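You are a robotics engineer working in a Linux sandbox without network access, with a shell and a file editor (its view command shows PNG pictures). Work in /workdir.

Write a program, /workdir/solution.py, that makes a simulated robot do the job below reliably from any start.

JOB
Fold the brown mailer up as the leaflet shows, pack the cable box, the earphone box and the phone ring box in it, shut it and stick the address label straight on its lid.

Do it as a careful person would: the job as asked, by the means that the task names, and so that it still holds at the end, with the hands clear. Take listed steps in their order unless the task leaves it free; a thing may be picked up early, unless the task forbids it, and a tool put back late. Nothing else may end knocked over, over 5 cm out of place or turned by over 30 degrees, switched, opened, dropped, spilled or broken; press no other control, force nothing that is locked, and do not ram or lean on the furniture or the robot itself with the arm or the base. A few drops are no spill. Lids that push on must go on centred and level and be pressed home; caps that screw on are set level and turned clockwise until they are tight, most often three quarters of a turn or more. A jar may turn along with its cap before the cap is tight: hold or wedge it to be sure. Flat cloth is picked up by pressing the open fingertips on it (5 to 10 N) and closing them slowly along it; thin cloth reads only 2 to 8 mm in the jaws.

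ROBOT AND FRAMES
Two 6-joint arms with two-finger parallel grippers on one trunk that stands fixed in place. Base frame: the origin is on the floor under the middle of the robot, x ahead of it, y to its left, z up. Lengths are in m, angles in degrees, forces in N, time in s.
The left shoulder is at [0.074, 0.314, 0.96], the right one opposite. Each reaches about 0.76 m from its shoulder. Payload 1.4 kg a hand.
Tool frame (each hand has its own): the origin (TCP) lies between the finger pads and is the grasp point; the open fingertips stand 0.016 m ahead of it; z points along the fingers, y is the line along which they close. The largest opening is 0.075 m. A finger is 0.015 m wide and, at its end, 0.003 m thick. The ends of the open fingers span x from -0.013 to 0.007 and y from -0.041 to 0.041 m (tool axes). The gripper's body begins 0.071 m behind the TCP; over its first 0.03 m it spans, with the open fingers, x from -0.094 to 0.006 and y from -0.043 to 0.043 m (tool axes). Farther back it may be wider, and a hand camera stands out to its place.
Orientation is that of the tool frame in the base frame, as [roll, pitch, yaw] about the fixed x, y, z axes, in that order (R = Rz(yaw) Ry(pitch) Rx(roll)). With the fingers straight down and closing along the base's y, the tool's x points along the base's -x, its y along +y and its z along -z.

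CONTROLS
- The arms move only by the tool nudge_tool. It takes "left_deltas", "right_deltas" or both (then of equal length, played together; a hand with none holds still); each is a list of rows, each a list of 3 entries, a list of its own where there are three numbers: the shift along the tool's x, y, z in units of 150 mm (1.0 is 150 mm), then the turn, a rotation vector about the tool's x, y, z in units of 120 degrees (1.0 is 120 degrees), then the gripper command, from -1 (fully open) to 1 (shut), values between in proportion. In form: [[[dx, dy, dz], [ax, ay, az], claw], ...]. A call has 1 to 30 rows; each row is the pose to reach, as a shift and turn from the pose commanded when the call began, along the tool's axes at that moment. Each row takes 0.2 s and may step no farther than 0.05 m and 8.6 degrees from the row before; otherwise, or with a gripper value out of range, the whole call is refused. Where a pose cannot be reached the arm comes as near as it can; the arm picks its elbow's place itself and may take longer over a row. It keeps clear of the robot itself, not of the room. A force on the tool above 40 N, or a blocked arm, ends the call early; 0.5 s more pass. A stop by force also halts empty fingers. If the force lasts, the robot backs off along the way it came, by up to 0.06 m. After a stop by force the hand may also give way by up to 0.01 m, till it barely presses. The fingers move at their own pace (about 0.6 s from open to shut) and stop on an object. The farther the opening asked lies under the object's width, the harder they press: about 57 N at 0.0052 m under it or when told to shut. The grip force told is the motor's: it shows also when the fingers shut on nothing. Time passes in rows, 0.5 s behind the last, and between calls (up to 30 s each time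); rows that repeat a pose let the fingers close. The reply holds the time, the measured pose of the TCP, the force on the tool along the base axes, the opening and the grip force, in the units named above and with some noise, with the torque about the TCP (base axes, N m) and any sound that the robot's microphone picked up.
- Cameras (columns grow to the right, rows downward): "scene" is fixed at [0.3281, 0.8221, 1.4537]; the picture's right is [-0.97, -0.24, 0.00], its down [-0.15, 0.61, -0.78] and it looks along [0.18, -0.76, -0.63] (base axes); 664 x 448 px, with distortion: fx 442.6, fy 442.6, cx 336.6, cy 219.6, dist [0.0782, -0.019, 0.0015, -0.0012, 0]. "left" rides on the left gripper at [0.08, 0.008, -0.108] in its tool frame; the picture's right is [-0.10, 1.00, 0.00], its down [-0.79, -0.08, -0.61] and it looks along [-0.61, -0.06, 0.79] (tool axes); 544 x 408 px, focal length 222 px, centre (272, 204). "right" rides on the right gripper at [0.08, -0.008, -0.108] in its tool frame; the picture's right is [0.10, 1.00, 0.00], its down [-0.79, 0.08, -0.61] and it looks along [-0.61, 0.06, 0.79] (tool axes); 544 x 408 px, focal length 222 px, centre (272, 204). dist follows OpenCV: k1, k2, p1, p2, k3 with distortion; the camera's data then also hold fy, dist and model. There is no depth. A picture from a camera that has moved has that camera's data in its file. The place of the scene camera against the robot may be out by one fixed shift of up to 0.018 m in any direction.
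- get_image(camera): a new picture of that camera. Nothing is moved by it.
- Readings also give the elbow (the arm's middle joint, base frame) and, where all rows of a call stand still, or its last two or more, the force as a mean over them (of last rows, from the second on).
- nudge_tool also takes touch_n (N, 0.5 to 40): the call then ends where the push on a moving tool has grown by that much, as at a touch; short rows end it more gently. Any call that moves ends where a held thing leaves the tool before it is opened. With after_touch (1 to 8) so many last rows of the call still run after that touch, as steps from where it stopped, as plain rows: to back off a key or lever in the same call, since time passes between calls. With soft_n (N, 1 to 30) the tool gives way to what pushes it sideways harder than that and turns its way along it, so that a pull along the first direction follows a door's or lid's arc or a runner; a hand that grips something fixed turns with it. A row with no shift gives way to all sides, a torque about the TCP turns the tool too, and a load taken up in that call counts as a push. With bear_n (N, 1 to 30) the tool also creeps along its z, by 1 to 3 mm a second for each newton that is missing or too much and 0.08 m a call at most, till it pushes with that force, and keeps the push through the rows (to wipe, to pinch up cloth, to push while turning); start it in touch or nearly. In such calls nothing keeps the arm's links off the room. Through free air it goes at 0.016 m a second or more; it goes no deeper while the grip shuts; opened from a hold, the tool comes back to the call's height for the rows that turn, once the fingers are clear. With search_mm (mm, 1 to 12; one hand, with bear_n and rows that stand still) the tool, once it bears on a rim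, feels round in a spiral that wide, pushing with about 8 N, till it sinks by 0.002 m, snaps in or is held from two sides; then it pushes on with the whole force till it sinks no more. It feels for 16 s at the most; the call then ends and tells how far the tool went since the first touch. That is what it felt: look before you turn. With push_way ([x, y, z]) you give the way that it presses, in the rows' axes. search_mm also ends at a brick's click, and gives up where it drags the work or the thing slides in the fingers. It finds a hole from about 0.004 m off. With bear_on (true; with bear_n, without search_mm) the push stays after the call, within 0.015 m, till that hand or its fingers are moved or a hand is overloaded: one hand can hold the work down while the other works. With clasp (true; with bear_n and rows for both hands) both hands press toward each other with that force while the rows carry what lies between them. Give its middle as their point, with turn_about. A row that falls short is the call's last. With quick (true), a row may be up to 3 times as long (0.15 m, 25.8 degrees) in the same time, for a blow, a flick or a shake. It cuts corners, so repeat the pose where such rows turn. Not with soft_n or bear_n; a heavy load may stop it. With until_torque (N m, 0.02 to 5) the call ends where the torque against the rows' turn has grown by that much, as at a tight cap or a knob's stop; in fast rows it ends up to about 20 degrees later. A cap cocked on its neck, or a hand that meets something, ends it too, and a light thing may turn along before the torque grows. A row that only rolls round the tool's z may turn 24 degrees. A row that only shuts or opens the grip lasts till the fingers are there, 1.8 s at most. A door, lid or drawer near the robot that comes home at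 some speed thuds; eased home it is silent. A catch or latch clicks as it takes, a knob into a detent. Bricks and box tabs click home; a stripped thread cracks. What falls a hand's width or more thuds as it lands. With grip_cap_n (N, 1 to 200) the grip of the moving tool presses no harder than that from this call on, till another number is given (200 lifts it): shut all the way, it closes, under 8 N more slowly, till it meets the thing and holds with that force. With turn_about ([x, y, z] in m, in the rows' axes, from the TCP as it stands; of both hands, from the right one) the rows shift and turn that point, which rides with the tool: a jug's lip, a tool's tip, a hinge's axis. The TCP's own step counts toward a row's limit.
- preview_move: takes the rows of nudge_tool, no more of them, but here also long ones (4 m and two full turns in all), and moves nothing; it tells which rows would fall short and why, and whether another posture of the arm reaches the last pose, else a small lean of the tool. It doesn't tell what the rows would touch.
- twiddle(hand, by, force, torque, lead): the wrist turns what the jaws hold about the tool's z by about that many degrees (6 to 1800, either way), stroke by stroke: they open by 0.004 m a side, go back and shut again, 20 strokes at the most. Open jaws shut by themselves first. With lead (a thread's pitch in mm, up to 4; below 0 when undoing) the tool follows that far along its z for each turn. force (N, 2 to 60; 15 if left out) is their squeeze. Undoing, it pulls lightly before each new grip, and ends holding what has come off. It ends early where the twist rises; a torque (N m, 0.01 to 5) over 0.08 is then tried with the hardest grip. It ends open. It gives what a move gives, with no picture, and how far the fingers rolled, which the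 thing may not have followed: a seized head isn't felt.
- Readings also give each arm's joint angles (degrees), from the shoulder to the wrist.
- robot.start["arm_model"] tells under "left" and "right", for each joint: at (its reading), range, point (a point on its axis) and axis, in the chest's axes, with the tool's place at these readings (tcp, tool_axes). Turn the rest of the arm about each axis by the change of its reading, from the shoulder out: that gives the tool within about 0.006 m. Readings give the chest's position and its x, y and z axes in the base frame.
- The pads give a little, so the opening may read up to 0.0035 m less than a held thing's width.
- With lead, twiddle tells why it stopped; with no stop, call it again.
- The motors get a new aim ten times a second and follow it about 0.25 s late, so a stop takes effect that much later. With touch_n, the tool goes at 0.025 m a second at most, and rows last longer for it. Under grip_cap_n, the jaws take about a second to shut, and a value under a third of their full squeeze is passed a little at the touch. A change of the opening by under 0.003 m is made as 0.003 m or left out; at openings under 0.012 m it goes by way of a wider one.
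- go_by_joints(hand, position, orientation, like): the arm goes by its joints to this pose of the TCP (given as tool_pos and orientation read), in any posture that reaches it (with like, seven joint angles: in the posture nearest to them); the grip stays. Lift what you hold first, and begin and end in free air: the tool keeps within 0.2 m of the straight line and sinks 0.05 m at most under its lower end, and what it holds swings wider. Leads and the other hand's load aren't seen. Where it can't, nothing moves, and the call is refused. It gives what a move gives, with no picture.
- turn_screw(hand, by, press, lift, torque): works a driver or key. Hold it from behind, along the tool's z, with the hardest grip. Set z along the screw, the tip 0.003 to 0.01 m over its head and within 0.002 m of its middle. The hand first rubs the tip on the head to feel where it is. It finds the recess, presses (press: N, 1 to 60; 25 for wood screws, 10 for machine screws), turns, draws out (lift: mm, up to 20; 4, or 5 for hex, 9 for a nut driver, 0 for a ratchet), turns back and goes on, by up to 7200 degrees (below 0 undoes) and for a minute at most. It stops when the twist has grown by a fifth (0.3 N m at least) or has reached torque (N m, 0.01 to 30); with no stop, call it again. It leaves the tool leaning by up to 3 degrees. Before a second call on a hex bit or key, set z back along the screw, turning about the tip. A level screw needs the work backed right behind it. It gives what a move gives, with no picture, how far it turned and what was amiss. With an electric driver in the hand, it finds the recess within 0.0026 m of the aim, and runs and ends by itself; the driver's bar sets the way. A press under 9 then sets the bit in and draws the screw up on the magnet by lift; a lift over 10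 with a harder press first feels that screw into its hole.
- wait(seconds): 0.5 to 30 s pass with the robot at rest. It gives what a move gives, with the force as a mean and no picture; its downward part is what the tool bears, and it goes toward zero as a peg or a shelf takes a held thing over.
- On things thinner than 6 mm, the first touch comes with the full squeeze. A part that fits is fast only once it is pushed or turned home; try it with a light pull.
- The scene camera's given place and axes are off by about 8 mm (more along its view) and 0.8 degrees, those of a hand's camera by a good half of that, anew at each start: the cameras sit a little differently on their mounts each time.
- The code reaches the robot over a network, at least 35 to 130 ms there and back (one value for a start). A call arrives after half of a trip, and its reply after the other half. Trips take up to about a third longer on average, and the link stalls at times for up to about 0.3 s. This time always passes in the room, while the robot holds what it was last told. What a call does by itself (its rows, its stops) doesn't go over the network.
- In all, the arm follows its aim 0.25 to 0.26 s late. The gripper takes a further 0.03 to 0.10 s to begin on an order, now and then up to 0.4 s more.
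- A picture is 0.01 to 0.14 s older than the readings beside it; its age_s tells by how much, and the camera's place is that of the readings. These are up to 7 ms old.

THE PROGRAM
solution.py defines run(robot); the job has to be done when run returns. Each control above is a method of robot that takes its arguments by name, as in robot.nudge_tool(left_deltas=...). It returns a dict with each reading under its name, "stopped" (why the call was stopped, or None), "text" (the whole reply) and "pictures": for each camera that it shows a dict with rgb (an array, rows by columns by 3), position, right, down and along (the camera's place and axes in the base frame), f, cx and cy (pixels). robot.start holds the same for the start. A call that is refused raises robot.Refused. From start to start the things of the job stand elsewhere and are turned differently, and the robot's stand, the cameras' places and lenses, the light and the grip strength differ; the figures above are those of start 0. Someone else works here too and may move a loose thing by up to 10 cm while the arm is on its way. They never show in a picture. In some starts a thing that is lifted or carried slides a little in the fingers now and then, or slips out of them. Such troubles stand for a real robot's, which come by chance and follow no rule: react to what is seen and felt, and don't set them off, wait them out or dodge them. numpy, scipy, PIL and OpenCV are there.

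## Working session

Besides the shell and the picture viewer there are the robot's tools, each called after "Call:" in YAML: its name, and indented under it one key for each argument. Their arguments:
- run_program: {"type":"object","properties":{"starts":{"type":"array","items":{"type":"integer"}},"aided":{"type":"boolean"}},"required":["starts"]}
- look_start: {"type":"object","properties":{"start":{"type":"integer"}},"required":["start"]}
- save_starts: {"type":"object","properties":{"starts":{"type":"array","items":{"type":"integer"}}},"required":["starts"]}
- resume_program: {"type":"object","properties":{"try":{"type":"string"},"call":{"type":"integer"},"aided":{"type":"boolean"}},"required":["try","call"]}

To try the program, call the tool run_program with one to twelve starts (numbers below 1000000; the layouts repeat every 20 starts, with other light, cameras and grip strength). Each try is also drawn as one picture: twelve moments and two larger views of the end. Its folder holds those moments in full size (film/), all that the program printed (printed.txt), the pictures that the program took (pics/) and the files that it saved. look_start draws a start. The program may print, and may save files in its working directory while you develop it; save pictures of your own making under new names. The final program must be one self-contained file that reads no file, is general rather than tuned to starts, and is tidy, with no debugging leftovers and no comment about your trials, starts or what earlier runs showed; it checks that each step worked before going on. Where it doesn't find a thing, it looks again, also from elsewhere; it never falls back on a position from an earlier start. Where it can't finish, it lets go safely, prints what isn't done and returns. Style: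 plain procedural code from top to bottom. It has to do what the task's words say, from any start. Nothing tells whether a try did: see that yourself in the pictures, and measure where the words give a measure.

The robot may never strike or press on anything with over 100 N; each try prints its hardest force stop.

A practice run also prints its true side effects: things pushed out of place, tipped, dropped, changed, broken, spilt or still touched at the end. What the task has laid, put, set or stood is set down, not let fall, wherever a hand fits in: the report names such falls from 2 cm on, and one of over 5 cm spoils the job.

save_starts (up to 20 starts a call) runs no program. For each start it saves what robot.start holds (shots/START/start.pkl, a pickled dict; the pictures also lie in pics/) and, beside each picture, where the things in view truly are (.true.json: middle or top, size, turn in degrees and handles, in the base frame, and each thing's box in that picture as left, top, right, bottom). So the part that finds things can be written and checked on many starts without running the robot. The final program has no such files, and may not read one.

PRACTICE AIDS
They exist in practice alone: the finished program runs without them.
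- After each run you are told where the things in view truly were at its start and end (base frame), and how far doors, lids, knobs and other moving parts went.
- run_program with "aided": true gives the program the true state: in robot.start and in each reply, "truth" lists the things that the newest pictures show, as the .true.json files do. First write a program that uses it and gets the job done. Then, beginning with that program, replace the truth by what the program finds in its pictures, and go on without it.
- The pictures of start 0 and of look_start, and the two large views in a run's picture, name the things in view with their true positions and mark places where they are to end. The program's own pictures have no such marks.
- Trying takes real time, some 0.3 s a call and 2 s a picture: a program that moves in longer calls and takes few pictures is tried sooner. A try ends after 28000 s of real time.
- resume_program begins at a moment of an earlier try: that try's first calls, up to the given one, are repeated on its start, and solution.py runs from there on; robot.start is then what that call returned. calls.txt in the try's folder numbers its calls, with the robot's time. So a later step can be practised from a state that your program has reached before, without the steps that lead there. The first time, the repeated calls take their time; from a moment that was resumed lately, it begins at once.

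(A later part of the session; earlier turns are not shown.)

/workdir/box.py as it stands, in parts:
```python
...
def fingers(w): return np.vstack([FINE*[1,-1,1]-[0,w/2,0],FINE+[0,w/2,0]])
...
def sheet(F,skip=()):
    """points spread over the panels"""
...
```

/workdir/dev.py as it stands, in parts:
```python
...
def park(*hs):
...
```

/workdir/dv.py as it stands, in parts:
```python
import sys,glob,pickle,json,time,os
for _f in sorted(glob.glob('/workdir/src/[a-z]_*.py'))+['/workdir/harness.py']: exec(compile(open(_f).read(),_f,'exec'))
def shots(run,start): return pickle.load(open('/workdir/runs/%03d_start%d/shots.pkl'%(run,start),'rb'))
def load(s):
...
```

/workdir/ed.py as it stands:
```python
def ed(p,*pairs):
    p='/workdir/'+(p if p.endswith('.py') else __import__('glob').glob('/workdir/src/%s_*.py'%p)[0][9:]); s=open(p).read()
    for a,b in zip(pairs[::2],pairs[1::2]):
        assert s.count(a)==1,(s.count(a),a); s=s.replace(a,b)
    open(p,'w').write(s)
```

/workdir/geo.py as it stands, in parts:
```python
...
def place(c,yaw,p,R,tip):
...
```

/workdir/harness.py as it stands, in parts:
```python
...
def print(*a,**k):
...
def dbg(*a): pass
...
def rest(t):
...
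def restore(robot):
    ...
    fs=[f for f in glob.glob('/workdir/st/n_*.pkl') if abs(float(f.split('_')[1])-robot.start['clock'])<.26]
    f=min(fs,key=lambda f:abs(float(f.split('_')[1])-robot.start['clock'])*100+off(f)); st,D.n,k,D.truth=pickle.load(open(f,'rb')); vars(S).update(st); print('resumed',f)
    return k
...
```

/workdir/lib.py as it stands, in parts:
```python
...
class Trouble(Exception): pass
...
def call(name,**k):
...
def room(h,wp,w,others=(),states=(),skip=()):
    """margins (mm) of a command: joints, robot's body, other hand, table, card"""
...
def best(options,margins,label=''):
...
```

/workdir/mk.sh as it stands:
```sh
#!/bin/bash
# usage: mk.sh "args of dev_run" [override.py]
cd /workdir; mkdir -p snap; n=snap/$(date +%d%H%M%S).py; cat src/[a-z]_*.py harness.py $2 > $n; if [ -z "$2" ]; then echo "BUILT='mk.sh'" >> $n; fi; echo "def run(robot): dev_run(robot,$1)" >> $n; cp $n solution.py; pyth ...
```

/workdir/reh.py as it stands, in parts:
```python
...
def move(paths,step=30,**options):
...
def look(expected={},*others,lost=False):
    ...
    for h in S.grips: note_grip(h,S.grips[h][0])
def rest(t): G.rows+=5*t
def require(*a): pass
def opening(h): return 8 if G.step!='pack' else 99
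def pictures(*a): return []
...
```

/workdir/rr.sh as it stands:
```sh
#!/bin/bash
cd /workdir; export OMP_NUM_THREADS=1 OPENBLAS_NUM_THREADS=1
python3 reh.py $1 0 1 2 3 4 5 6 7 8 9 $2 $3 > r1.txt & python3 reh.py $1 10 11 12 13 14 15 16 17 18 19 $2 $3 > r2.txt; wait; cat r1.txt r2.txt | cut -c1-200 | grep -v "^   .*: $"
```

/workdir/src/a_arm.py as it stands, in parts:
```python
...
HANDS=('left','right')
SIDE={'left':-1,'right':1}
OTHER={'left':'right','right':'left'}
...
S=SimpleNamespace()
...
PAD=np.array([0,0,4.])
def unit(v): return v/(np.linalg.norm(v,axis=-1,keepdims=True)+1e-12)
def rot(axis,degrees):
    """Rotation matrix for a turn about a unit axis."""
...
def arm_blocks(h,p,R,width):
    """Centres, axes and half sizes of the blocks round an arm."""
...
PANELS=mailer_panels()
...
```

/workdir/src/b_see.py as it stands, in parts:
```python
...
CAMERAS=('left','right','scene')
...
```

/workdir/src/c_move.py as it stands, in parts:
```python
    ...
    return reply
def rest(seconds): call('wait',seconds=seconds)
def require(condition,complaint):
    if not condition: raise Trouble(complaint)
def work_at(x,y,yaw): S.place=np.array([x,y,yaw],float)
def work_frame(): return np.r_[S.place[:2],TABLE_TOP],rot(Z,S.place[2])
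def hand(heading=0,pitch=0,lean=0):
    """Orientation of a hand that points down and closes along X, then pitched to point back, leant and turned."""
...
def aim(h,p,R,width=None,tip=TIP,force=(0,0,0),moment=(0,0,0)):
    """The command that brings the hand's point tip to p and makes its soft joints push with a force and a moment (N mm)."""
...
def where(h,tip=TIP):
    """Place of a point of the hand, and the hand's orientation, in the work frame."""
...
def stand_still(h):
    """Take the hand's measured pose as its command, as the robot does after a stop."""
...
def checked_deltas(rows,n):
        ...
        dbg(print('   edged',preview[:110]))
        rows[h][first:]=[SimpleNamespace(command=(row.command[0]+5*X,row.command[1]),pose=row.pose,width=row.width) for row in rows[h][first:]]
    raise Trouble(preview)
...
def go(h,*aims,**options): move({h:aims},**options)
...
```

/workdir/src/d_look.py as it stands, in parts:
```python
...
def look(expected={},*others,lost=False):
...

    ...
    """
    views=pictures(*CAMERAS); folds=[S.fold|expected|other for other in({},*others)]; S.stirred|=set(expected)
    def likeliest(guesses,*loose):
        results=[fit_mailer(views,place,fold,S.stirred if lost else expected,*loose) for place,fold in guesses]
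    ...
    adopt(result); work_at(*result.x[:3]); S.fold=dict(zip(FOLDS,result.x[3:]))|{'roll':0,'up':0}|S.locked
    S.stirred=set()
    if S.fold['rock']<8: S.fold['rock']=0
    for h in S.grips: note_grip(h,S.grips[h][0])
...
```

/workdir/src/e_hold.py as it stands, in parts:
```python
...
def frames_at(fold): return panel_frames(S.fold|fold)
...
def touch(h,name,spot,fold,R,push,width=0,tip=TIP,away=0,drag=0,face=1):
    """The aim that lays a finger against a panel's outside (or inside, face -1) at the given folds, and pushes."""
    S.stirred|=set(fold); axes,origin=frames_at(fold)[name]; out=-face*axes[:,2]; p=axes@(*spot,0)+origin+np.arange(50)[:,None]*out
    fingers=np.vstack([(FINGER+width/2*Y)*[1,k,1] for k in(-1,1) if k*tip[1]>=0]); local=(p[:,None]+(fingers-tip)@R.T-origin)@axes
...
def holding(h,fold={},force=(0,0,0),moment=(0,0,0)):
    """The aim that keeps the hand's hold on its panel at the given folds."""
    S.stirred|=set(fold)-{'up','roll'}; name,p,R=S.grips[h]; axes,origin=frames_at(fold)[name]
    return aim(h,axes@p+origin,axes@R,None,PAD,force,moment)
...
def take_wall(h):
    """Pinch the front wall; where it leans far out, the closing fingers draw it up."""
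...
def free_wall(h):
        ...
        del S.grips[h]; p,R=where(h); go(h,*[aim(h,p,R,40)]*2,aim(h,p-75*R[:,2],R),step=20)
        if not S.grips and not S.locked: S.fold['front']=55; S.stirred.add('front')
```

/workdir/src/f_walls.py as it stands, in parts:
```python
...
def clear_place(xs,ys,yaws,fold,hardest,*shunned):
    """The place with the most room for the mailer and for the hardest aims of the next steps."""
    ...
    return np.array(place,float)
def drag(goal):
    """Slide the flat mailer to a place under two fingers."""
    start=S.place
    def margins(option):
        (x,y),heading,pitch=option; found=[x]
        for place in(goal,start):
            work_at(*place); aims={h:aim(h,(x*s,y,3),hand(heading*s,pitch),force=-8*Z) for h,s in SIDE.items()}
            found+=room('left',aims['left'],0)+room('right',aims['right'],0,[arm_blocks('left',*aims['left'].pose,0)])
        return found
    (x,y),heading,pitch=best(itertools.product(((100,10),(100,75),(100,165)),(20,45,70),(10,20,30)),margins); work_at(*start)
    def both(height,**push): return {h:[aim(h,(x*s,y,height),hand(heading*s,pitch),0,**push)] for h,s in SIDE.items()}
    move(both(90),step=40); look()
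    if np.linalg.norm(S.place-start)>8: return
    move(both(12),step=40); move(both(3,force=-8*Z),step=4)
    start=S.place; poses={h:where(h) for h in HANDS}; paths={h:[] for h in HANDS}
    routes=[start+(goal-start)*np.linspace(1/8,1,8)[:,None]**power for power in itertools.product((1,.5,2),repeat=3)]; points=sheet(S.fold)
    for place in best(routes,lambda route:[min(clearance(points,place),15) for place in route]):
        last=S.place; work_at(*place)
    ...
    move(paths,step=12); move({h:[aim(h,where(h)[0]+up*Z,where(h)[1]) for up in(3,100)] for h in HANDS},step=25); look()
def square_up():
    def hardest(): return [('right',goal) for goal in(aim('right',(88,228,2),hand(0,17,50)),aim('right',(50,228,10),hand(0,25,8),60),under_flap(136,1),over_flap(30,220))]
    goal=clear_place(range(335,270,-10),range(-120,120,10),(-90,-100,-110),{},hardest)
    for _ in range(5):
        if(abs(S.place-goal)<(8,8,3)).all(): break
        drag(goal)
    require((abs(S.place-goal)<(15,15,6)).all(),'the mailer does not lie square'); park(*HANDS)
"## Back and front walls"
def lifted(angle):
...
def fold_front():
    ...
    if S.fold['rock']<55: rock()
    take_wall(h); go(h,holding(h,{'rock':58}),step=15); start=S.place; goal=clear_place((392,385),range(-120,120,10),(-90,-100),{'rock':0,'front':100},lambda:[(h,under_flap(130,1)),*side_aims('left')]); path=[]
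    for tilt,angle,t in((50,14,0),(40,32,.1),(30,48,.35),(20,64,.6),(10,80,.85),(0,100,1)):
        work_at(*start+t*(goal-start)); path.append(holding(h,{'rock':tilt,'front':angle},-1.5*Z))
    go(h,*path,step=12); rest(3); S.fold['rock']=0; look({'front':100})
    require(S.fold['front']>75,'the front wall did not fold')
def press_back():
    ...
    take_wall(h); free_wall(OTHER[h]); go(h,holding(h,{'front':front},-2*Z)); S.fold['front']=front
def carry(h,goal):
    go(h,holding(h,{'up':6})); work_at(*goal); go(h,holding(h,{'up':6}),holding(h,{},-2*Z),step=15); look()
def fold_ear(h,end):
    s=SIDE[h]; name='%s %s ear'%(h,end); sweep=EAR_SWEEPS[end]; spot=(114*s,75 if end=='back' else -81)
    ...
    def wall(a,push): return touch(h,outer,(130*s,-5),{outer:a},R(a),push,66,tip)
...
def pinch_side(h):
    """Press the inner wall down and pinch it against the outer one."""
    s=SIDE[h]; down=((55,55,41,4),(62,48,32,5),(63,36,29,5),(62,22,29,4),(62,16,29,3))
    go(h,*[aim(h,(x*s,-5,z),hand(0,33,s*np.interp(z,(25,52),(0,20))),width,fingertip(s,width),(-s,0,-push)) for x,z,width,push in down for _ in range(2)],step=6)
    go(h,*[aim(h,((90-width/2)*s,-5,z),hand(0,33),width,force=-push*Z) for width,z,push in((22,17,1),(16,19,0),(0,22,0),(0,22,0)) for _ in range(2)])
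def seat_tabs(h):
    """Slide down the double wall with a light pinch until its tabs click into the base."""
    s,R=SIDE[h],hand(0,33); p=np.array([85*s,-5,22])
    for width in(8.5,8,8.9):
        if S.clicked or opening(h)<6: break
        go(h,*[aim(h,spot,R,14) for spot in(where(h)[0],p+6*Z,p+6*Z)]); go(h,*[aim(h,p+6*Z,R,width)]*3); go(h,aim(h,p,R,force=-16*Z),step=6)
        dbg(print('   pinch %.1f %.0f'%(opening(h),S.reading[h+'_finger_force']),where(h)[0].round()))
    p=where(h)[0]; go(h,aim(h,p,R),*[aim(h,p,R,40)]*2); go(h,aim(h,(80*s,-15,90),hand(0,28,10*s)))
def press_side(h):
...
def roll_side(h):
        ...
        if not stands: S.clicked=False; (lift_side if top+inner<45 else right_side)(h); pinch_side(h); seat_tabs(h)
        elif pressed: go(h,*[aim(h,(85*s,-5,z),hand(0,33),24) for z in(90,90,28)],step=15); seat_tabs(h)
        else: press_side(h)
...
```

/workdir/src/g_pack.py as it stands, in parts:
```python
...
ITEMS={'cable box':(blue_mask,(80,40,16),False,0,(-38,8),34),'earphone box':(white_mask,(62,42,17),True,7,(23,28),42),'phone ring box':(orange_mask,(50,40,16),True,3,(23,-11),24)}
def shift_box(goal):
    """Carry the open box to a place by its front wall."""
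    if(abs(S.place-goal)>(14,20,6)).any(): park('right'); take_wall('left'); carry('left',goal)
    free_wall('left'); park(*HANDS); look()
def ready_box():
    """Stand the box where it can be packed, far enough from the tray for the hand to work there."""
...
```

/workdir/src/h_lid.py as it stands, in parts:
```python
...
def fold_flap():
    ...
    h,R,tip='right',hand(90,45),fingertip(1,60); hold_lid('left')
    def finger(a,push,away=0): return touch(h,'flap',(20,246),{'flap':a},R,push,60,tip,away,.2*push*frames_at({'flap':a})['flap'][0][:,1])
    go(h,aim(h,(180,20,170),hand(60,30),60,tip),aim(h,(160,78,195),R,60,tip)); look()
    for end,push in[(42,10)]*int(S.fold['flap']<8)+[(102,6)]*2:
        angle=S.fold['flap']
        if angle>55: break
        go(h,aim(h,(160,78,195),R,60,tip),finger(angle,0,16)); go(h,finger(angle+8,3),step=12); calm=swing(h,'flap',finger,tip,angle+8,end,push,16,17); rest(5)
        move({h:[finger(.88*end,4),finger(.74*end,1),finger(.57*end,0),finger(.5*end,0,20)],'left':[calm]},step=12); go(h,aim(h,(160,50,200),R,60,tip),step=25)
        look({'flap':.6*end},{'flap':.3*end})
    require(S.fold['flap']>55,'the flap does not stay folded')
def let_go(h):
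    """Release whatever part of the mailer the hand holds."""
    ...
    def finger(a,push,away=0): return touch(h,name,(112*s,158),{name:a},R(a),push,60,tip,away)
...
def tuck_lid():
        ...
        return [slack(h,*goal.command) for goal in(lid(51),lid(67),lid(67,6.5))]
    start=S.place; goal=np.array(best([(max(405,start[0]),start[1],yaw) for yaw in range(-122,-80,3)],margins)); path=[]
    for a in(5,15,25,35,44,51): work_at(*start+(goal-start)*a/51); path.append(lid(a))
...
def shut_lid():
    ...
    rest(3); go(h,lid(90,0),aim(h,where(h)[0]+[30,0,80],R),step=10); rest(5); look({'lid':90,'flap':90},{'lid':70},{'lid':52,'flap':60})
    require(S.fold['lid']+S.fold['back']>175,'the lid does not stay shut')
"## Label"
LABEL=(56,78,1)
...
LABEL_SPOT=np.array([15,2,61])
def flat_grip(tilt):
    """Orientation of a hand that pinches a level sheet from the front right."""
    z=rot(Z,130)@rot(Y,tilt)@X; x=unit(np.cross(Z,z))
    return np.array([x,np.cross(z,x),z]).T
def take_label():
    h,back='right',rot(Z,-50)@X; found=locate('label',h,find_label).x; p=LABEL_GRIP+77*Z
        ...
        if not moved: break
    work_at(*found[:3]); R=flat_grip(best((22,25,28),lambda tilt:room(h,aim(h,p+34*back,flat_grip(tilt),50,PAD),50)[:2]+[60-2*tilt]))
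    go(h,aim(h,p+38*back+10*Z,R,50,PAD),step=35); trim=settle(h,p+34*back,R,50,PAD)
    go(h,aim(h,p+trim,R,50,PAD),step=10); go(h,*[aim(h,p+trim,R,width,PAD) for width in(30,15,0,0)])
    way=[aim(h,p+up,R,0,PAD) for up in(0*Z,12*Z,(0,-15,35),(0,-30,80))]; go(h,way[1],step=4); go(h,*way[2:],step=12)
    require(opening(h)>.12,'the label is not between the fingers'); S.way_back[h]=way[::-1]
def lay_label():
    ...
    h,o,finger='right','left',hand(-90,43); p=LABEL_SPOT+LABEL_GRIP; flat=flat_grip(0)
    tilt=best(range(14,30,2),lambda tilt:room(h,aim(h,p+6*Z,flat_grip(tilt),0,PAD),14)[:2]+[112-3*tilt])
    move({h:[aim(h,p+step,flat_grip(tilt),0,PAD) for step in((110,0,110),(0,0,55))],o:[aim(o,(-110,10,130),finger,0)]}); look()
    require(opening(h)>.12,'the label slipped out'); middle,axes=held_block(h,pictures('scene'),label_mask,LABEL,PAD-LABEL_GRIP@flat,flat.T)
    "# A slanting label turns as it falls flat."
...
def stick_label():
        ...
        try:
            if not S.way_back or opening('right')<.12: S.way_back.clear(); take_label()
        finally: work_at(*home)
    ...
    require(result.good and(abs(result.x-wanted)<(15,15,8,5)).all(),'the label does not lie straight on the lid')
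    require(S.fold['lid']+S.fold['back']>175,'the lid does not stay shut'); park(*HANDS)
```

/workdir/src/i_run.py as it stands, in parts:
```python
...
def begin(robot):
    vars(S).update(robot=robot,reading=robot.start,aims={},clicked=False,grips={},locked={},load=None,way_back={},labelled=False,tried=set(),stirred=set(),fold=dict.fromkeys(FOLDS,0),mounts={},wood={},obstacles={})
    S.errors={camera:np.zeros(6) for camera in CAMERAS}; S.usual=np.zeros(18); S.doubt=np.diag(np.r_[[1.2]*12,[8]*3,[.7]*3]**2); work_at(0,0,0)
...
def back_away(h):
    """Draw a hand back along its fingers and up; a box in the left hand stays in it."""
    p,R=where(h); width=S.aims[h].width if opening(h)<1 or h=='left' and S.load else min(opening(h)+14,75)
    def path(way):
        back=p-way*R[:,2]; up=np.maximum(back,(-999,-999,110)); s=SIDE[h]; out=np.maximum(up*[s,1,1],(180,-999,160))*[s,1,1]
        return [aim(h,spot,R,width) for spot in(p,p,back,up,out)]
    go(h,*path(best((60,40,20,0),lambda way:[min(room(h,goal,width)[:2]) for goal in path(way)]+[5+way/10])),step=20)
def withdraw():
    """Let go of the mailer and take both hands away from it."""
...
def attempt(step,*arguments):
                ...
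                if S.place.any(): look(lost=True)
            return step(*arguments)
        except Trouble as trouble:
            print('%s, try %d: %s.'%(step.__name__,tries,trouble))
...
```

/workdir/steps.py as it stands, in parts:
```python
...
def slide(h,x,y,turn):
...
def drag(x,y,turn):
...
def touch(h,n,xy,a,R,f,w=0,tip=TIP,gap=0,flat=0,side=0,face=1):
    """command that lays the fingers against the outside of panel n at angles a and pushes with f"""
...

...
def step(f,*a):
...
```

```bash
cd /workdir; sed -n '/== 5 /,$p' runs/093_start28/log.txt | cut -c1-200 | head -24; grep -E "fold_front|take_wall|rock" runs/093_start28/trace.txt | sed -E 's/ l .* r / r /' | head -14;  grep -E "fold_front|take_wall|rock" runs/093_start20/trace.txt | sed -E 's/ l .* r / r /' | head -11; sed -n '/== 19 /,$p' runs/093_start35/log.txt | cut -c1-170 | head -30
```

```text
== 5 fold_back call 122 t 121
   peek 16 fold_back [301 100 -89] z752 tilt 0 back=136
  17 fold_back 252/10 [301 100 -89] e [-8 11  2] back=78(-0) 
== 6 fold_front call 146 t 158
  18 rock 298/9 [305  99 -89] e [-8 12  3] tilt=71(-2) front=0(+9) 
  19 take_wall 217/3 [305  99 -89] e [-8 12  2] tilt=71(-3) back=71(-4) 
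  20 fold_front 27/68 [ 283  103 -100] e [ 81 -59   5] tilt=137(-63) front=-49(+170) back=137(-87) lid=0(+7) flap=0(+127) lo=-2(+5) ro=-2(+6) BAD
fold_front, try 1: the mailer was not seen clearly.
   snag ['fold_front:710', 'look:507', 'require:369']
   peek 21 snag [ 283  103 -100] z787 tilt 137 front=-50 back=137
   sync [-1. -0. -2.] [ 2. -2.  0.]
  22  25/122 [330  63 -73] e [59 26  2] tilt=80(+40) front=-25(+102) BAD
fold_front, try 2: the mailer was not seen clearly.
   snag ['look:507', 'require:369']
   peek 23 snag [330  63 -73] z802 tilt 80 front=-25
   sync [-1. -0. -1.] [ 1. -1.  0.]
  24  58/112 [330  63 -73] e [81 47  1] tilt=80(-77) front=-25(+92) lbe=-0(-6) lfe=1(+11) lo=-1(-0) BAD
fold_front, try 3: the mailer was not seen clearly.
   snag ['look:507', 'require:369']
   peek 25 snag [330  63 -73] z802 tilt 80 front=-25
TROUBLE 6 fold_front did not work ['attempt']
   sync [-1. -0. -1.] [ 1. -1.  0.]
real 582 s, began 13:02:51
148 rock:698 r [  0  36 192] F[ 2 -2  0] w59.8
150 rock:699 r [ -1 188  98] F[ 1 -2  0] w59.8
152 rock:700 r [149   1 250] F[-2  1  0] w59.8
157 take_wall:585 r [ 87  -4 185] F[ 0  1 -1] w49.7
162 take_wall:586 r [ 46   3 130] F[1 0 1] w49.7
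164 take_wall:586 r [ 42   7 133] F[0 0 0] w2.3
166 fold_front:707 r [ 41 -13 126] F[0 0 3] w2.3
168 fold_front:710 r [-23   4 114] F[-2  3  9] w2.3
169 fold_front:710 r [-15   0  99] F[-2  3 10] w2.3
164 rock:698 r [  1  34 192] F[ 0 -2 -2] w60.5
166 rock:699 r [ -3 188  99] F[-1  0  1] w60.5
168 rock:700 r [149   1 251] F[-1  1  0] w60.5
173 take_wall:585 r [ 87  -6 185] F[-2  2  0] w50.3
178 take_wall:586 r [ 44   6 131] F[ 1 -1  0] w50.3
180 take_wall:586 r [ 43   7 132] F[0 0 0] w2.7
182 fold_front:707 r [ 43 -19 121] F[-1  1  0] w2.3
184 fold_front:710 r [ 39 -41  38] F[ 0 -1  1] w2.7
185 fold_front:710 r [ 39 -40  38] F[-1  0  2] w2.3
229 take_wall:585 r [ 85 -83  88] F[1 1 1] w69.0
234 take_wall:586 r [ 44 -65  36] F[1 0 2] w69.0
== 19 fold_flap call 657 t 731
  81 hold_lid 157/24 [ 391   29 -101] e [-9 -1  0] 
   peek 83 fold_flap [ 390   28 -102] z751 tilt 0 flap=35
  84 fold_flap 125/10 [ 389   28 -101] e [-7 -2  0] flap=15(-1) 
   peek 85 fold_flap [ 390   28 -102] z752 tilt 0 flap=110
  86 fold_flap 129/7 [ 390   27 -101] e [-8 -2  0] flap=43(+2) 
   peek 87 fold_flap [ 391   27 -102] z751 tilt 0 flap=56
fold_flap, try 1: the flap does not stay folded.
   snag ['fold_flap:907', 'require:369']
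   peek 89 snag [ 391   27 -101] z752 tilt 0
The left hand did not get clear: left hand would fall short: row 6, 7 (row 6: joint 4, 6 at its end (1 is at the shoulder); short by 0.009 m and 1.0 degrees; no clear pos
   sync [-1. -0.  2.] [-1. -2. -1.]
   peek 93 fold_flap [ 388   28 -101] z751 tilt 0 flap=55
   peek 95 fold_flap [ 388   27 -101] z751 tilt 0 flap=55
fold_flap, try 2: the flap does not stay folded.
   snag ['fold_flap:907', 'require:369']
   peek 97 snag [ 389   27 -101] z752 tilt 0
The left hand did not get clear: left hand would fall short: row 6, 7 (row 6: joint 4, 6 at its end (1 is at the shoulder); short by 0.007 m and 0.0 degrees; no clear pos
   sync [-1.  1.  3.] [-2. -3.  2.]
   peek 101 fold_flap [ 387   28 -101] z752 tilt 0 flap=55
   peek 103 fold_flap [ 388   27 -101] z751 tilt 0 flap=55
fold_flap, try 3: the flap does not stay folded.
   snag ['fold_flap:907', 'require:369']
   peek 105 snag [ 387   26 -100] z752 tilt 0
TROUBLE 19 fold_flap did not work ['attempt']
The left hand did not get clear: left hand would fall short: row 7 (row 7: joint 4, 6 at its end (1 is at the shoulder); short by 0.016 m and 0.0 degrees; no clear postur
   sync [-0.  1.  1.] [-1. -1.  0.]
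real 2446 s, began 13:03:34
```

```bash
cd /workdir; grep -E "fold_flap|swing" runs/093_start35/trace.txt | sed -E 's/ +/ /g; s/w[0-9.]+//g' | head -34;  echo; grep -E "fold_flap|swing" runs/093_start20/trace.txt | sed -E 's/ +/ /g; s/w[0-9.]+//g' | head -20; for s in 20 21 22 23 26 30 38; do sed -n '/== 19 /,/== 20/p' runs/093_start$s/log.txt | grep -o " flap=[0-9]*[^ ]*" | tr '\n' ' '; echo; done
```

```text
668 fold_flap:900 l [-61 52 98] F[0 1 0]  r [161 108 196] F[ 0 -2 -1] 
673 fold_flap:904 l [-62 52 98] F[0 0 0]  r [ 23 107 195] F[0 0 1] 
675 fold_flap:904 l [-61 52 98] F[-1 -1 -1]  r [ 21 79 193] F[0 4 1] 
677 swing:889 l [-62 53 98] F[-1 -5 0]  r [ 22 55 187] F[1 6 3] 
679 swing:889 l [-62 55 98] F[ 0 -4 0]  r [ 29 21 172] F[0 4 5] 
681 swing:889 l [-62 55 98] F[ 0 -4 0]  r [ 29 21 172] F[1 3 2] 
682 fold_flap:904 l [-62 55 98] F[ 0 -4 1]  r [ 29 21 172] F[0 3 3] 
685 fold_flap:905 l [-61 52 98] F[1 0 0]  r [ 22 82 197] F[-2 -1 -1] 
687 fold_flap:905 l [-61 52 98] F[ 0 -1 0]  r [160 81 198] F[0 1 0] 
692 fold_flap:904 l [-62 52 98] F[0 0 0]  r [ 21 93 202] F[ 1 -2 -2] 
694 fold_flap:904 l [-61 52 98] F[ 1 -2 -1]  r [ 22 67 191] F[-2 5 0] 
696 swing:889 l [-63 53 98] F[ 1 -5 0]  r [ 21 42 184] F[1 2 2] 
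698 swing:889 l [-63 54 98] F[-1 -1 -1]  r [ 22 36 176] F[-1 3 3] 
700 swing:889 l [-62 54 98] F[-1 -2 1]  r [ 23 35 167] F[-3 4 4] 
702 swing:889 l [-60 53 98] F[-1 1 0]  r [ 24 36 156] F[-1 1 3] 
704 swing:889 l [-60 52 98] F[-1 0 0]  r [ 28 36 147] F[-1 -1 3] 
705 fold_flap:904 l [-61 52 98] F[-1 0 0]  r [ 28 36 147] F[0 0 3] 
708 fold_flap:905 l [-62 53 98] F[0 0 0]  r [ 23 62 199] F[ 2 -4 -1] 
710 fold_flap:905 l [-62 53 98] F[ 0 0 -1]  r [158 82 198] F[0 2 0] 
715 fold_flap:904 l [-62 52 98] F[0 0 0]  r [ 22 71 203] F[ 0 -2 -1] 
717 fold_flap:904 l [-62 52 98] F[0 0 0]  r [ 24 44 179] F[0 1 2] 
719 swing:889 l [-63 53 98] F[ 0 -1 0]  r [ 29 31 161] F[0 1 2] 
721 swing:889 l [-62 54 98] F[-1 1 2]  r [ 31 29 147] F[0 1 0] 
723 swing:889 l [-61 53 98] F[0 0 0]  r [ 38 35 134] F[0 0 0] 
724 fold_flap:904 l [-61 53 98] F[0 0 0]  r [ 38 35 134] F[ 0 -1 0] 
727 fold_flap:905 l [-62 53 98] F[0 1 1]  r [ 22 63 200] F[ 2 -2 -1] 
729 fold_flap:905 l [-62 53 98] F[ 0 -1 0]  r [160 79 198] F[0 1 0] 
754 fold_flap:900 l [-61 51 99] F[0 0 0]  r [160 107 196] F[ 1 -3 -2] 
759 fold_flap:904 l [-59 52 99] F[-1 0 1]  r [ 22 77 204] F[ 2 -1 -2] 
761 fold_flap:904 l [-59 52 99] F[-1 0 0]  r [ 23 46 181] F[-1 4 1] 
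763 swing:889 l [-61 54 98] F[-1 0 2]  r [ 31 24 158] F[0 2 0] 
765 swing:889 l [-60 53 99] F[ 0 -2 0]  r [ 37 26 143] F[ 1 -1 0] 
767 swing:889 l [-59 52 98] F[ 0 -2 0]  r [ 36 33 137] F[1 0 0] 
769 swing:889 l [-59 52 99] F[0 0 0]  r [ 35 36 137] F[0 0 1] 

658 fold_flap:900 l [-59 53 102] F[ 0 1 -1]  r [161 107 197] F[ 0 -3 0] 
663 fold_flap:904 l [-59 52 101] F[ 1 -1 0]  r [ 21 107 197] F[-1 2 2] 
665 fold_flap:904 l [-59 52 101] F[-1 -1 -1]  r [ 21 77 193] F[2 0 0] 
667 swing:889 l [-60 53 101] F[ 0 -6 0]  r [ 22 52 185] F[-1 9 3] 
669 swing:889 l [-60 58 102] F[ 0 -3 0]  r [ 20 19 177] F[-1 2 4] 
671 swing:889 l [-60 58 102] F[ 0 -2 -1]  r [ 20 19 177] F[0 2 4] 
672 fold_flap:904 l [-60 58 102] F[ 0 -2 -1]  r [ 20 19 177] F[-1 3 3] 
675 fold_flap:905 l [-59 53 101] F[0 1 0]  r [ 21 81 196] F[ 0 -3 -1] 
677 fold_flap:905 l [-59 53 101] F[0 0 0]  r [159 81 196] F[0 3 0] 
682 fold_flap:904 l [-60 52 101] F[0 0 0]  r [ 18 95 199] F[ 1 -3 0] 
684 fold_flap:904 l [-59 52 101] F[-1 -1 0]  r [ 20 68 189] F[1 1 0] 
686 swing:889 l [-61 51 101] F[-1 -3 0]  r [ 21 56 184] F[0 6 2] 
688 swing:889 l [-60 51 101] F[-1 -4 0]  r [ 21 53 181] F[-1 7 6] 
690 swing:889 l [-60 51 101] F[ 0 -1 -1]  r [ 21 48 174] F[0 3 5] 
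692 swing:889 l [-60 50 101] F[-1 -2 0]  r [ 22 46 160] F[-1 1 5] 
694 swing:889 l [-59 50 101] F[ 0 -1 0]  r [ 22 47 156] F[0 0 5] 
695 fold_flap:904 l [-59 50 101] F[0 0 0]  r [ 23 45 156] F[ 0 -1 4] 
698 fold_flap:905 l [-60 51 101] F[ 0 -1 0]  r [ 21 71 206] F[ 0 -2 -2] 
700 fold_flap:905 l [-60 51 101] F[-1 0 0]  r [160 80 197] F[0 1 0] 
713 swing:889 l [-59 54 103] F[-1 -1 1]  r [108 68 106] F[ 1 3 -2] 
 flap=30  flap=11(+3)  flap=100  flap=58(-1) 
 flap=65  flap=35(-1)  flap=114  flap=45(+2)  flap=114  flap=67(-1) 
 flap=30  flap=14(+3)  flap=109  flap=63(-4) 
 flap=50  flap=29(+3)  flap=112  flap=65(+4) 
 flap=45  flap=24(+3)  flap=115  flap=67(-1) 
 flap=31  flap=13(+5)  flap=106  flap=61(-22)  flap=110  flap=65(-40)  flap=65  flap=67  flap=45(+6)  flap=110  flap=65(+10) 
 flap=49  flap=26(+2)  flap=107  flap=62(+0) 
```

```bash
cd /workdir; sed -n '/== 1 /,/== 3 /p' runs/093_start22/log.txt | cut -c1-120; grep -E "drag" runs/093_start22/trace.txt | cut -c1-110;  grep -E " (tray|cable box) " runs/093_start22/log.txt runs/092_start2/log.txt| cut -c1-120; cat > m2.py <<'E'
from dv import *
O=pickle.load(open('obst.pkl','rb')); k=2
im=np.full((900,900,3),255,np.uint8)
def px(p): return (int(450-(p[1]-100)*1.2),int(850-(p[0]-100)*1.2))
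def poly(P,c): cv2.polylines(im,[np.array([px(p) for p in P])],True,c,1,cv2.LINE_AA)
for place,c in(((359,29,-118),(255,0,0)),((319,9,-98),(0,160,0)),((315,-1,-93),(0,0,255))):
    for n,pn in PANELS.items(): poly(np.c_[pn[3],np.zeros(len(pn[3]))]@rot(Z,place[2]).T+[*place[:2],0],c)
t=O[k]['tray']; poly(np.array([(-125,-75,0),(125,-75,0),(125,75,0),(-125,75,0)])@rot(Z,t[2]).T+[*t[:2],0],(0,0,0))
cv2.imwrite('v/a.png',im[250:800,100:800])
E
python3 m2.py
```

```text
== 1 survey call 28 t 17
  5 label 18/15 [ 543 -181 -118   74] e [ 82 184 -28] tilt 0 BAD
  6 label 42/2 [ 454 -371  -90   75] e [-7 -6  0] tilt 0 
  7 tray 160/9 [419 347  49  -1] 
  8 leaflet 83/19 [672 -35 -91] 
== 2 square_up call 50 t 26
  11 drag 156/1 [319   9 -98] e [ 3 -2  0] 
  13 drag 173/1 [315  -1 -93] e [ 3 -3 -1] 
== 3 lift_flap call 101 t 75
52 drag:639 l [-100  167   94] F[0 1 1] w0.0 r [101 167  92] F[1 0 0] w0.0
57 drag:641 l [-99 169  14] F[ 0  4 -1] w0.0 r [102 167  13] F[0 0 0] w0.0
59 drag:641 l [-100  161    5] F[ 0  1 10] w0.0 r [106 162   4] F[ 0  0 11] w0.0
61 drag:649 l [-101  159    4] F[2 4 8] w0.0 r [ 97 155   5] F[ 2 -1  6] w0.0
63 drag:649 l [-103  156  100] F[ 0  0 -1] w0.0 r [ 99 156 101] F[0 1 0] w0.0
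68 drag:639 l [-103   75   88] F[1 1 0] w0.0 r [99 76 88] F[-1  2  0] w0.0
73 drag:641 l [-101   76   15] F[ 0 -1  1] w0.0 r [97 74 14] F[1 0 0] w0.0
75 drag:641 l [-105   68    4] F[-1 -3 10] w0.0 r [104  69   3] F[-1  0 10] w0.0
77 drag:649 l [-105   71    4] F[-2  4  8] w0.0 r [105  68   4] F[-1 -3  8] w0.0
79 drag:649 l [-106   70   99] F[0 0 0] w0.0 r [105  66 103] F[-1  0 -1] w0.0
84 drag:639 l [-100   73   90] F[0 0 1] w0.0 r [100  75  96] F[ 1 -1  0] w0.0
89 drag:641 l [-99  75  16] F[-1  1  0] w0.0 r [98 76 16] F[0 1 0] w0.0
91 drag:641 l [-103   68    4] F[ 0 -2 11] w0.0 r [104  68   4] F[ 0  0 10] w0.0
93 drag:649 l [-104   71    4] F[-1  4  6] w0.0 r [103  66   4] F[-2 -3  7] w0.0
95 drag:649 l [-107   69   99] F[ 1  0 -1] w0.0 r [105  65 104] F[0 0 0] w0.0
runs/093_start22/log.txt:  7 tray 160/9 [419 347  49  -1] 
runs/093_start22/log.txt:== 15 pack cable box call 515 t 564
runs/093_start22/log.txt:  57 cable box 56/0 [324 315 130   6] e [ 1 -3 -1] tilt 0 
runs/093_start22/log.txt:  58 cable box 34/0 [325 317 130   6] e [ 2 -1 -1] tilt 0 
runs/093_start22/log.txt:  62 cable box 18/38 [388 -38  -1   3] e [ 3 -5 -1] tilt 0 BAD
runs/092_start2/log.txt:  6 tray 161/10 [419 354  49   0] 
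```

View /workdir/v/a.png

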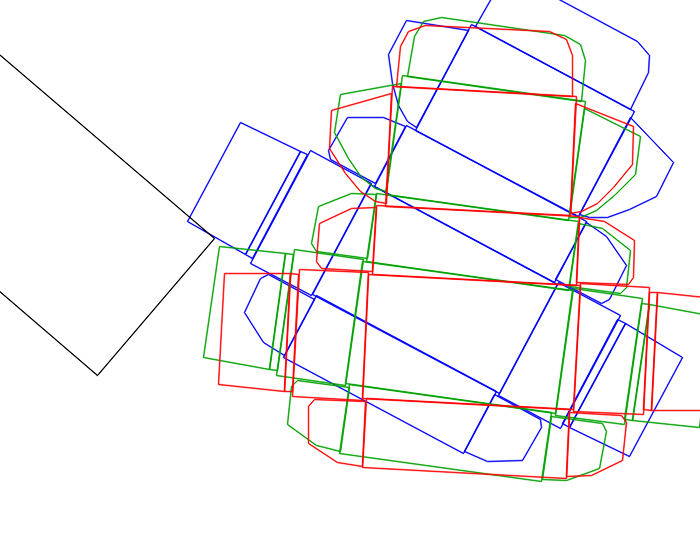

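```bash
cd /workdir; cp -r src src_093; cat > p1.py <<'E'
from ed import ed
ed('c',"def rest(seconds): call('wait',seconds=seconds)\n","",
"def work_at(x,y,yaw)","""def rest(seconds):
    stopped=call('wait',seconds=seconds)['stopped']
    if stopped:
        for h in HANDS: stand_still(h)
        raise Trouble('a hand gave way: %s'%stopped)
def work_at(x,y,yaw)""",
"row.command[0]+5*X,","row.command[0]+5*X+3*Z,")
ed('d',"""    views=pictures(*CAMERAS); folds=[S.fold|expected|other for other in({},*others)]; S.stirred|=set(expected)
""","""    views=pictures(*CAMERAS); S.stirred|=expected
    folds=[S.fold,*(S.guesses or[S.fold|S.stirred])] if lost else[S.fold|expected|other for other in({},*others)]
    if not lost: S.guesses=folds
""","    S.stirred=set()\n","    S.stirred,S.guesses={},[]\n")
ed('e',"S.stirred|=set(fold); axes","S.stirred|=fold; axes","S.stirred|=set(fold)-{'up','roll'}; name","S.stirred|={name:fold[name] for name in fold if name not in('up','roll')}; name",
"S.fold['front']=55; S.stirred.add('front')","S.fold['front']=S.stirred['front']=55")
ed('f','''    """Slide the flat mailer to a place under two fingers."""
    start=S.place
    def margins(option):
        (x,y),heading,pitch=option; found=[x]
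        for place in(goal,start):
            work_at(*place); aims={h:aim(h,(x*s,y,3),hand(heading*s,pitch),force=-8*Z) for h,s in SIDE.items()}
            found+=room('left',aims['left'],0)+room('right',aims['right'],0,[arm_blocks('left',*aims['left'].pose,0)])
        return found
    (x,y),heading,pitch=best(itertools.product(((100,10),(100,75),(100,165)),(20,45,70),(10,20,30)),margins); work_at(*start)
    def both(height,**push): return {h:[aim(h,(x*s,y,height),hand(heading*s,pitch),0,**push)] for h,s in SIDE.items()}
    move(both(90),step=40); look()
    if np.linalg.norm(S.place-start)>8: return
    move(both(12),step=40); move(both(3,force=-8*Z),step=4)
    start=S.place; poses={h:where(h) for h in HANDS}; paths={h:[] for h in HANDS}
    routes=[start+(goal-start)*np.linspace(1/8,1,8)[:,None]**power for power in itertools.product((1,.5,2),repeat=3)]; points=sheet(S.fold)
''','''    """Slide the flat or the shut mailer toward a place under two fingers."""
    start=S.place; spots=[(60,0,61)] if is_shut() else[(100,10,3)]+[(100,75,3),(100,165,3)]*int(S.fold['back']<4)
    def margins(option):
        (x,y,z),heading,pitch=option; found=[]
        for place in(goal,start):
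            work_at(*place); aims={h:aim(h,(x*s,y,z),hand(heading*s,pitch),force=-8*Z) for h,s in SIDE.items()}
            found+=room('left',aims['left'],0,[],[{}])+room('right',aims['right'],0,[arm_blocks('left',*aims['left'].pose,0)],[{}])
        return found
    (x,y,z),heading,pitch=best(itertools.product(spots,(20,45,70,95),(10,20,30)),margins); work_at(*start)
    def both(height,**push): return {h:[aim(h,(x*s,y,z+height),hand(heading*s,pitch),0,**push)] for h,s in SIDE.items()}
    move(both(87),step=40); look()
    if np.linalg.norm(S.place-start)>8: return
    move(both(9),step=40); move(both(0,force=-8*Z),step=4)
    start=S.place; poses={h:where(h) for h in HANDS}; paths={h:[] for h in HANDS}; t=np.linspace(1/8,1,8)[:,None]; points=sheet(S.fold)
    routes=[start+(goal-start)*t**power+detour*np.sin(np.pi*t**.5)*Y for detour in(0,-35,35) for power in itertools.product((1,.5,2),repeat=3)]
''',
"def square_up():\n",'''def slide(goal):
    for _ in range(5):
        if(abs(S.place-goal)<(8,8,3)).all(): break
        drag(goal)
    require((abs(S.place-goal)<(15,15,6)).all(),'the mailer does not lie square'); park(*HANDS)
def carry(h,goal):
    S.box_place=goal; go(h,holding(h,{'up':6})); work_at(*goal); go(h,holding(h,{'up':6}),holding(h,{},-2*Z),step=15); look()
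def shift_box(goal):
    """Carry the open box to a place by its front wall."""
    h='right' if S.load else 'left'; S.box_place=goal
    if(abs(S.place-goal)>(14,20,6)).any(): park(OTHER[h]); take_wall(h); carry(h,goal)
    free_wall(h); park(*HANDS); look()
def put_back():
    """Take the mailer to the place where it is worked on, if it has strayed from there."""
    flat=S.fold['front']<35; goal=S.flat_place if flat else S.box_place
    if goal is None or S.grips or S.fold['rock'] or(abs(S.place-goal)<(26,26,9)).all(): return
    dbg(print('   put back',S.place.round(),goal))
    if flat or is_shut(): park(*HANDS); slide(goal)
    elif S.fold['lid']<25: shift_box(goal)
def square_up():
''',
"""    goal=clear_place(range(335,270,-10),range(-120,120,10),(-90,-100,-110),{},hardest)
    for _ in range(5):
        if(abs(S.place-goal)<(8,8,3)).all(): break
        drag(goal)
    require((abs(S.place-goal)<(15,15,6)).all(),'the mailer does not lie square'); park(*HANDS)
""","""    S.flat_place=clear_place(range(335,270,-10),range(-120,120,10),(-90,-100,-110),{},hardest); slide(S.flat_place)
""",
"""def carry(h,goal):
    go(h,holding(h,{'up':6})); work_at(*goal); go(h,holding(h,{'up':6}),holding(h,{},-2*Z),step=15); look()
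""","",
"start=S.place; goal=clear_place((392,385)","start=S.place; S.box_place=clear_place((392,385)",
"""    for tilt,angle,t in((50,14,0),(40,32,.1),(30,48,.35),(20,64,.6),(10,80,.85),(0,100,1)):
        work_at(*start+t*(goal-start)); path.append(holding(h,{'rock':tilt,'front':angle},-1.5*Z))
    go(h,*path,step=12); rest(3); S.fold['rock']=0; look({'front':100})
""","""    for tilt,angle,t,push in((50,14,0,3),(42,30,0,4),(34,45,.1,3.5),(24,60,.4,2.5),(12,78,.75,2),(0,100,1,1.5)):
        work_at(*start+t*(S.box_place-start)); path.append(holding(h,{'rock':tilt,'front':angle},-push*rot(-X,tilt)@Z))
    go(h,*path,step=12); rest(3); S.fold['rock']=0; look({'front':100},{'rock':75,'front':-20})
""",
'''    """Press the inner wall down and pinch it against the outer one."""
    s=SIDE[h]; down=((55,55,41,4),(62,48,32,5),(63,36,29,5),(62,22,29,4),(62,16,29,3))
''','''    """Press the inner wall down between the ears and the inner finger."""
    s=SIDE[h]; down=((55,55,41,4),(62,48,32,5),(63,38,29,5))
''',
"""    go(h,*[aim(h,((90-width/2)*s,-5,z),hand(0,33),width,force=-push*Z) for width,z,push in((22,17,1),(16,19,0),(0,22,0),(0,22,0)) for _ in range(2)])
""","",
'''    """Slide down the double wall with a light pinch until its tabs click into the base."""
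    s,R=SIDE[h],hand(0,33); p=np.array([85*s,-5,22])
    for width in(8.5,8,8.9):
        if S.clicked or opening(h)<6: break
        go(h,*[aim(h,spot,R,14) for spot in(where(h)[0],p+6*Z,p+6*Z)]); go(h,*[aim(h,p+6*Z,R,width)]*3); go(h,aim(h,p,R,force=-16*Z),step=6)
        dbg(print('   pinch %.1f %.0f'%(opening(h),S.reading[h+'_finger_force']),where(h)[0].round()))
''','''    """Slide down the double wall with a closing, light pinch until its tabs click into the base."""
    s,R=SIDE[h],hand(0,33); again=[(16,20,0),(16,32,0),(13,26,3),(9.3,22,5),(9.3,19,9),(9.3,16,14)]
    for width,z,push in[(23,34,4),(18,29,4),(13.5,24,4),(9.5,20,5),(9.5,18,9),(9.5,15,14)]+2*again:
        go(h,*[aim(h,((90-width/2)*s,-5,z),R,width,force=-push*Z)]*2)
        dbg(print('   pinch %.1f %.1f %.0f'%(width,opening(h),S.reading[h+'_finger_force']),where(h)[0].round()) if width<10 else 0)
        if S.clicked and width<10: break
''',"for z in(90,90,28)]","for z in(90,90,40)]")
ed('f',"def drag(goal):","def is_shut(): return S.fold['lid']+S.fold['back']>175\ndef drag(goal):")
ed('g','''def shift_box(goal):
    """Carry the open box to a place by its front wall."""
    if(abs(S.place-goal)>(14,20,6)).any(): park('right'); take_wall('left'); carry('left',goal)
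    free_wall('left'); park(*HANDS); look()
''','')
ed('h','''    def finger(a,push,away=0): return touch(h,'flap',(20,246),{'flap':a},R,push,60,tip,away,.2*push*frames_at({'flap':a})['flap'][0][:,1])
    go(h,aim(h,(180,20,170),hand(60,30),60,tip),aim(h,(160,78,195),R,60,tip)); look()
    for end,push in[(42,10)]*int(S.fold['flap']<8)+[(102,6)]*2:
        angle=S.fold['flap']
        if angle>55: break
        go(h,aim(h,(160,78,195),R,60,tip),finger(angle,0,16)); go(h,finger(angle+8,3),step=12); calm=swing(h,'flap',finger,tip,angle+8,end,push,16,17); rest(5)
        move({h:[finger(.88*end,4),finger(.74*end,1),finger(.57*end,0),finger(.5*end,0,20)],'left':[calm]},step=12); go(h,aim(h,(160,50,200),R,60,tip),step=25)
        look({'flap':.6*end},{'flap':.3*end})
    require(S.fold['flap']>55,'the flap does not stay folded')
''','''    def finger(a,push,away=0): return touch(h,'flap',(20,spot),{'flap':a},R,push,60,tip,away,outward*push*frames_at({'flap':a})['flap'][0][:,1])
    go(h,aim(h,(180,20,170),hand(60,30),60,tip),aim(h,(160,78,195),R,60,tip)); look()
    for end,spot,outward,push in[(42,246,.2,10)]*int(S.fold['flap']<8)+[(102,242,0,4.5),(102,239,0,2.5)]:
        angle=S.fold['flap']
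        if angle>55: break
        go(h,aim(h,(160,78,195),R,60,tip),finger(angle,0,16)); go(h,finger(angle+8,2),step=12); calm=swing(h,'flap',finger,tip,angle+8,end,push,16,17); rest(5)
        p=where(h,tip)[0]; move({h:[aim(h,p+step,R,60,tip) for step in((0,0,0),(30,0,30),(70,0,60))],'left':[calm]},step=12)
        go(h,aim(h,(160,50,200),R,60,tip),step=25); look({'flap':.6*end})
    require(S.fold['flap']>42,'the flap does not stay folded')
''',
"range(-122,-80,3)],margins)); path=[]","range(-122,-80,3)],margins)); S.box_place=goal; path=[]",
"    require(S.fold['lid']+S.fold['back']>175,'the lid does not stay shut')\n\"##","    require(is_shut(),'the lid does not stay shut')\n\"##",
"require(S.fold['lid']+S.fold['back']>175,'the lid does not stay shut'); park","require(is_shut(),'the lid does not stay shut'); park",
'''def flat_grip(tilt):
    """Orientation of a hand that pinches a level sheet from the front right."""
    z=rot(Z,130)@rot(Y,tilt)@X; x=unit(np.cross(Z,z))
    return np.array([x,np.cross(z,x),z]).T
''','''def flat_grip(tilt,roll=0):
    """Orientation of a hand that pinches a level sheet from the front right; a roll raises its camera."""
    z=rot(Z,130)@rot(Y,tilt)@X; x=unit(np.cross(Z,z))
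    return np.array([x,np.cross(z,x),z]).T@rot(Z,roll)
def has_label(): return opening('right')>.04
''',
"""    work_at(*found[:3]); R=flat_grip(best((22,25,28),lambda tilt:room(h,aim(h,p+34*back,flat_grip(tilt),50,PAD),50)[:2]+[60-2*tilt]))
""","""    def margins(slant): return room(h,aim(h,p+34*back,flat_grip(*slant),50,PAD),50)[:2]+[42-slant[0]-slant[1]/2]
    work_at(*found[:3]); R=flat_grip(*best(itertools.product((22,26,30,34),(0,10,20)),margins))
""",
"require(opening(h)>.12,'the label is not","require(has_label(),'the label is not","require(opening(h)>.12,'the label slipped","require(has_label(),'the label slipped",
"not S.way_back or opening('right')<.12:","not(S.way_back and has_label()):",
"""    tilt=best(range(14,30,2),lambda tilt:room(h,aim(h,p+6*Z,flat_grip(tilt),0,PAD),14)[:2]+[112-3*tilt])
""","""    def margins(tilt): return [min(room(h,aim(h,p+step,rot(Z,-5)@flat_grip(tilt),0,PAD),14)[:2]) for step in((0,0,6),(0,0,55),(80,-5,70))]+[112-3*tilt]
    tilt=best(range(14,34,2),margins)
""")
ed('i',"tried=set(),stirred=set(),","tried=set(),stirred={},guesses=[],flat_place=None,box_place=None,",
"            return step(*arguments)\n","            put_back()\n            return step(*arguments)\n",
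"""    def path(way):
        back=p-way*R[:,2]; up=np.maximum(back,(-999,-999,110)); s=SIDE[h]; out=np.maximum(up*[s,1,1],(180,-999,160))*[s,1,1]
        return [aim(h,spot,R,width) for spot in(p,p,back,up,out)]
    go(h,*path(best((60,40,20,0),lambda way:[min(room(h,goal,width)[:2]) for goal in path(way)]+[5+way/10])),step=20)
""","""    def path(way,last):
        back=p-way*R[:,2]; up=np.maximum(back,(-999,-999,110)); out=np.maximum(up*[s,1,1],(180,-999,160))*[s,1,1]
        return [aim(h,spot,R,width) for spot in(p,p,back,up)]+[aim(h,out,last,width)]
    def margins(option): return [min(room(h,goal,width)[:2]) for goal in path(*option)]+[5+option[0]/10-(option[1] is not R)]
    go(h,*path(*best(itertools.product((60,40,20,0),(R,hand(45*s,30))),margins)),step=20)
""","    p,R=where(h); width=S.aims","    s=SIDE[h]; p,R=where(h); width=S.aims")
ed('harness.py',"vars(S).update(st); print('resumed',f)","vars(S).update(st); S.stirred=dict(S.stirred) if isinstance(S.stirred,dict) else {}; print('resumed',f)")
ed('reh.py',"def rest(t): G.rows+=5*t","def rest(t): G.rows+=5*t\ndef has_label(): return True")
E
python3 p1.py && ./rr.sh 2-23 w
```

```text
0 t=858 fold_flap [385  50 -90]: slack l 3@back_away:14, slack r 3@fold_flap:38
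   fold_wingri [385  50 -90]: slack l 3@back_away:14
   fold_wingle [385  50 -90]: slack l 3@back_away:14
   stick_label [405  50 -95]: card r -9@lay_label:125
1 t=856 fold_flap [400  30 -90]: slack r 0@fold_flap:38
   stick_label [405  30 -98]: card r -8@lay_label:125
2 t=852 square_up [325   0 -90]: mailer-tray -2@drag:45
   fold_earsri [385 120 -90]: mailer-tray 3@carry:64
   crease_sideri [385 120 -90]: mailer-tray 3@crease_side:185
   roll_sideri [385 120 -90]: mailer-tray 3@roll_side:224
   fold_flap [400  30 -90]: slack r 0@fold_flap:38
   stick_label [405  30 -98]: card r -8@lay_label:125
3 t=852 stick_label [405  30 -98]: card r -8@lay_label:125
4 t=850 stick_label [405  30 -98]: card r -8@lay_label:125, trunk r 8@lay_label:118
5 t=853 stick_label [405  30 -98]: card r -8@lay_label:125
6 t=856 square_up [ 275   30 -100]: mailer-tray 3@drag:45, mailer-leaflet -5@drag:45
   push_flap [ 275   30 -100]: feeder r 7@push_flap:106
   fold_earsri [385 170 -90]: leaflet r 1@fold_ear:167
   fold_flap [385  60 -90]: slack r 2@fold_flap:38
   fold_wingle [385  60 -90]: slack l 3@back_away:14
   stick_label [405  60 -95]: card r -9@lay_label:125, trunk r 3@take_label:109
7 t=850 fold_flap [385  40 -90]: slack r 4@fold_flap:38
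   stick_label [405  40 -98]: card r -9@lay_label:125
8 t=853 fold_flap [385  60 -90]: slack r 2@fold_flap:38
   fold_wingri [385  60 -90]: feeder r 5@let_go:47
   fold_wingle [385  60 -90]: slack l 3@back_away:14, feeder r 5@let_go:47
   shut_lid [405  60 -95]: feeder r 5@let_go:47
   stick_label [405  60 -95]: card r -9@lay_label:125
9 t=851 stick_label [405  30 -98]: card r -8@lay_label:125
10 t=857 stick_label [405  30 -98]: card r -8@lay_label:125
11 t=852 fold_flap [385  60 -90]: slack r 2@fold_flap:38
   fold_wingri [385  60 -90]: feeder r 5@let_go:47
   fold_wingle [385  60 -90]: slack l 3@back_away:14, feeder r 5@let_go:47
   shut_lid [405  60 -95]: feeder r 5@let_go:47
   stick_label [405  60 -95]: card r -9@lay_label:125
12 t=852 square_up [315 -10 -90]: mailer-leaflet -8@drag:45
   fold_flap [400  30 -90]: slack r 0@fold_flap:38
   stick_label [405  30 -98]: card r -8@lay_label:125
13 t=853 stick_label [405  30 -98]: card r -8@lay_label:125, trunk r 8@lay_label:118
14 t=844 fold_earsle [ 385  -80 -100]: leaflet l -4@fold_ear:167
   fold_earsri [385 130 -90]: leaflet r 6@fold_ear:167
   stick_label [405  30 -98]: card r -8@lay_label:125, trunk r 5@lay_label:118
15 t=851 roll_sidele [ 385 -120 -100]: tray l 4@lift_side:191
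   fold_earsri [385  40 -90]: mailer-tray 2@carry:64
   crease_sideri [385  40 -90]: mailer-tray 2@crease_side:185
   roll_sideri [385  40 -90]: mailer-tray 2@roll_side:224
   packea [ 400  -80 -110]: trunk l 4@pick:21
   stick_label [405  30 -98]: card r -8@lay_label:125
16 t=853 stick_label [405  30 -98]: card r -8@lay_label:125
17 t=854 square_up [335  10 -90]: mailer-leaflet 1@drag:45
   stick_label [405  30 -98]: card r -8@lay_label:125
18 t=849 fold_earsri [385 110 -90]: mailer-tray 4@carry:64
   crease_sideri [385 110 -90]: mailer-tray 4@crease_side:185
   roll_sideri [385 110 -90]: mailer-tray 4@roll_side:224
   stick_label [405  30 -98]: card r -8@lay_label:125, trunk r 5@lay_label:118
19 t=854 stick_label [405  30 -98]: card r -8@lay_label:125
```

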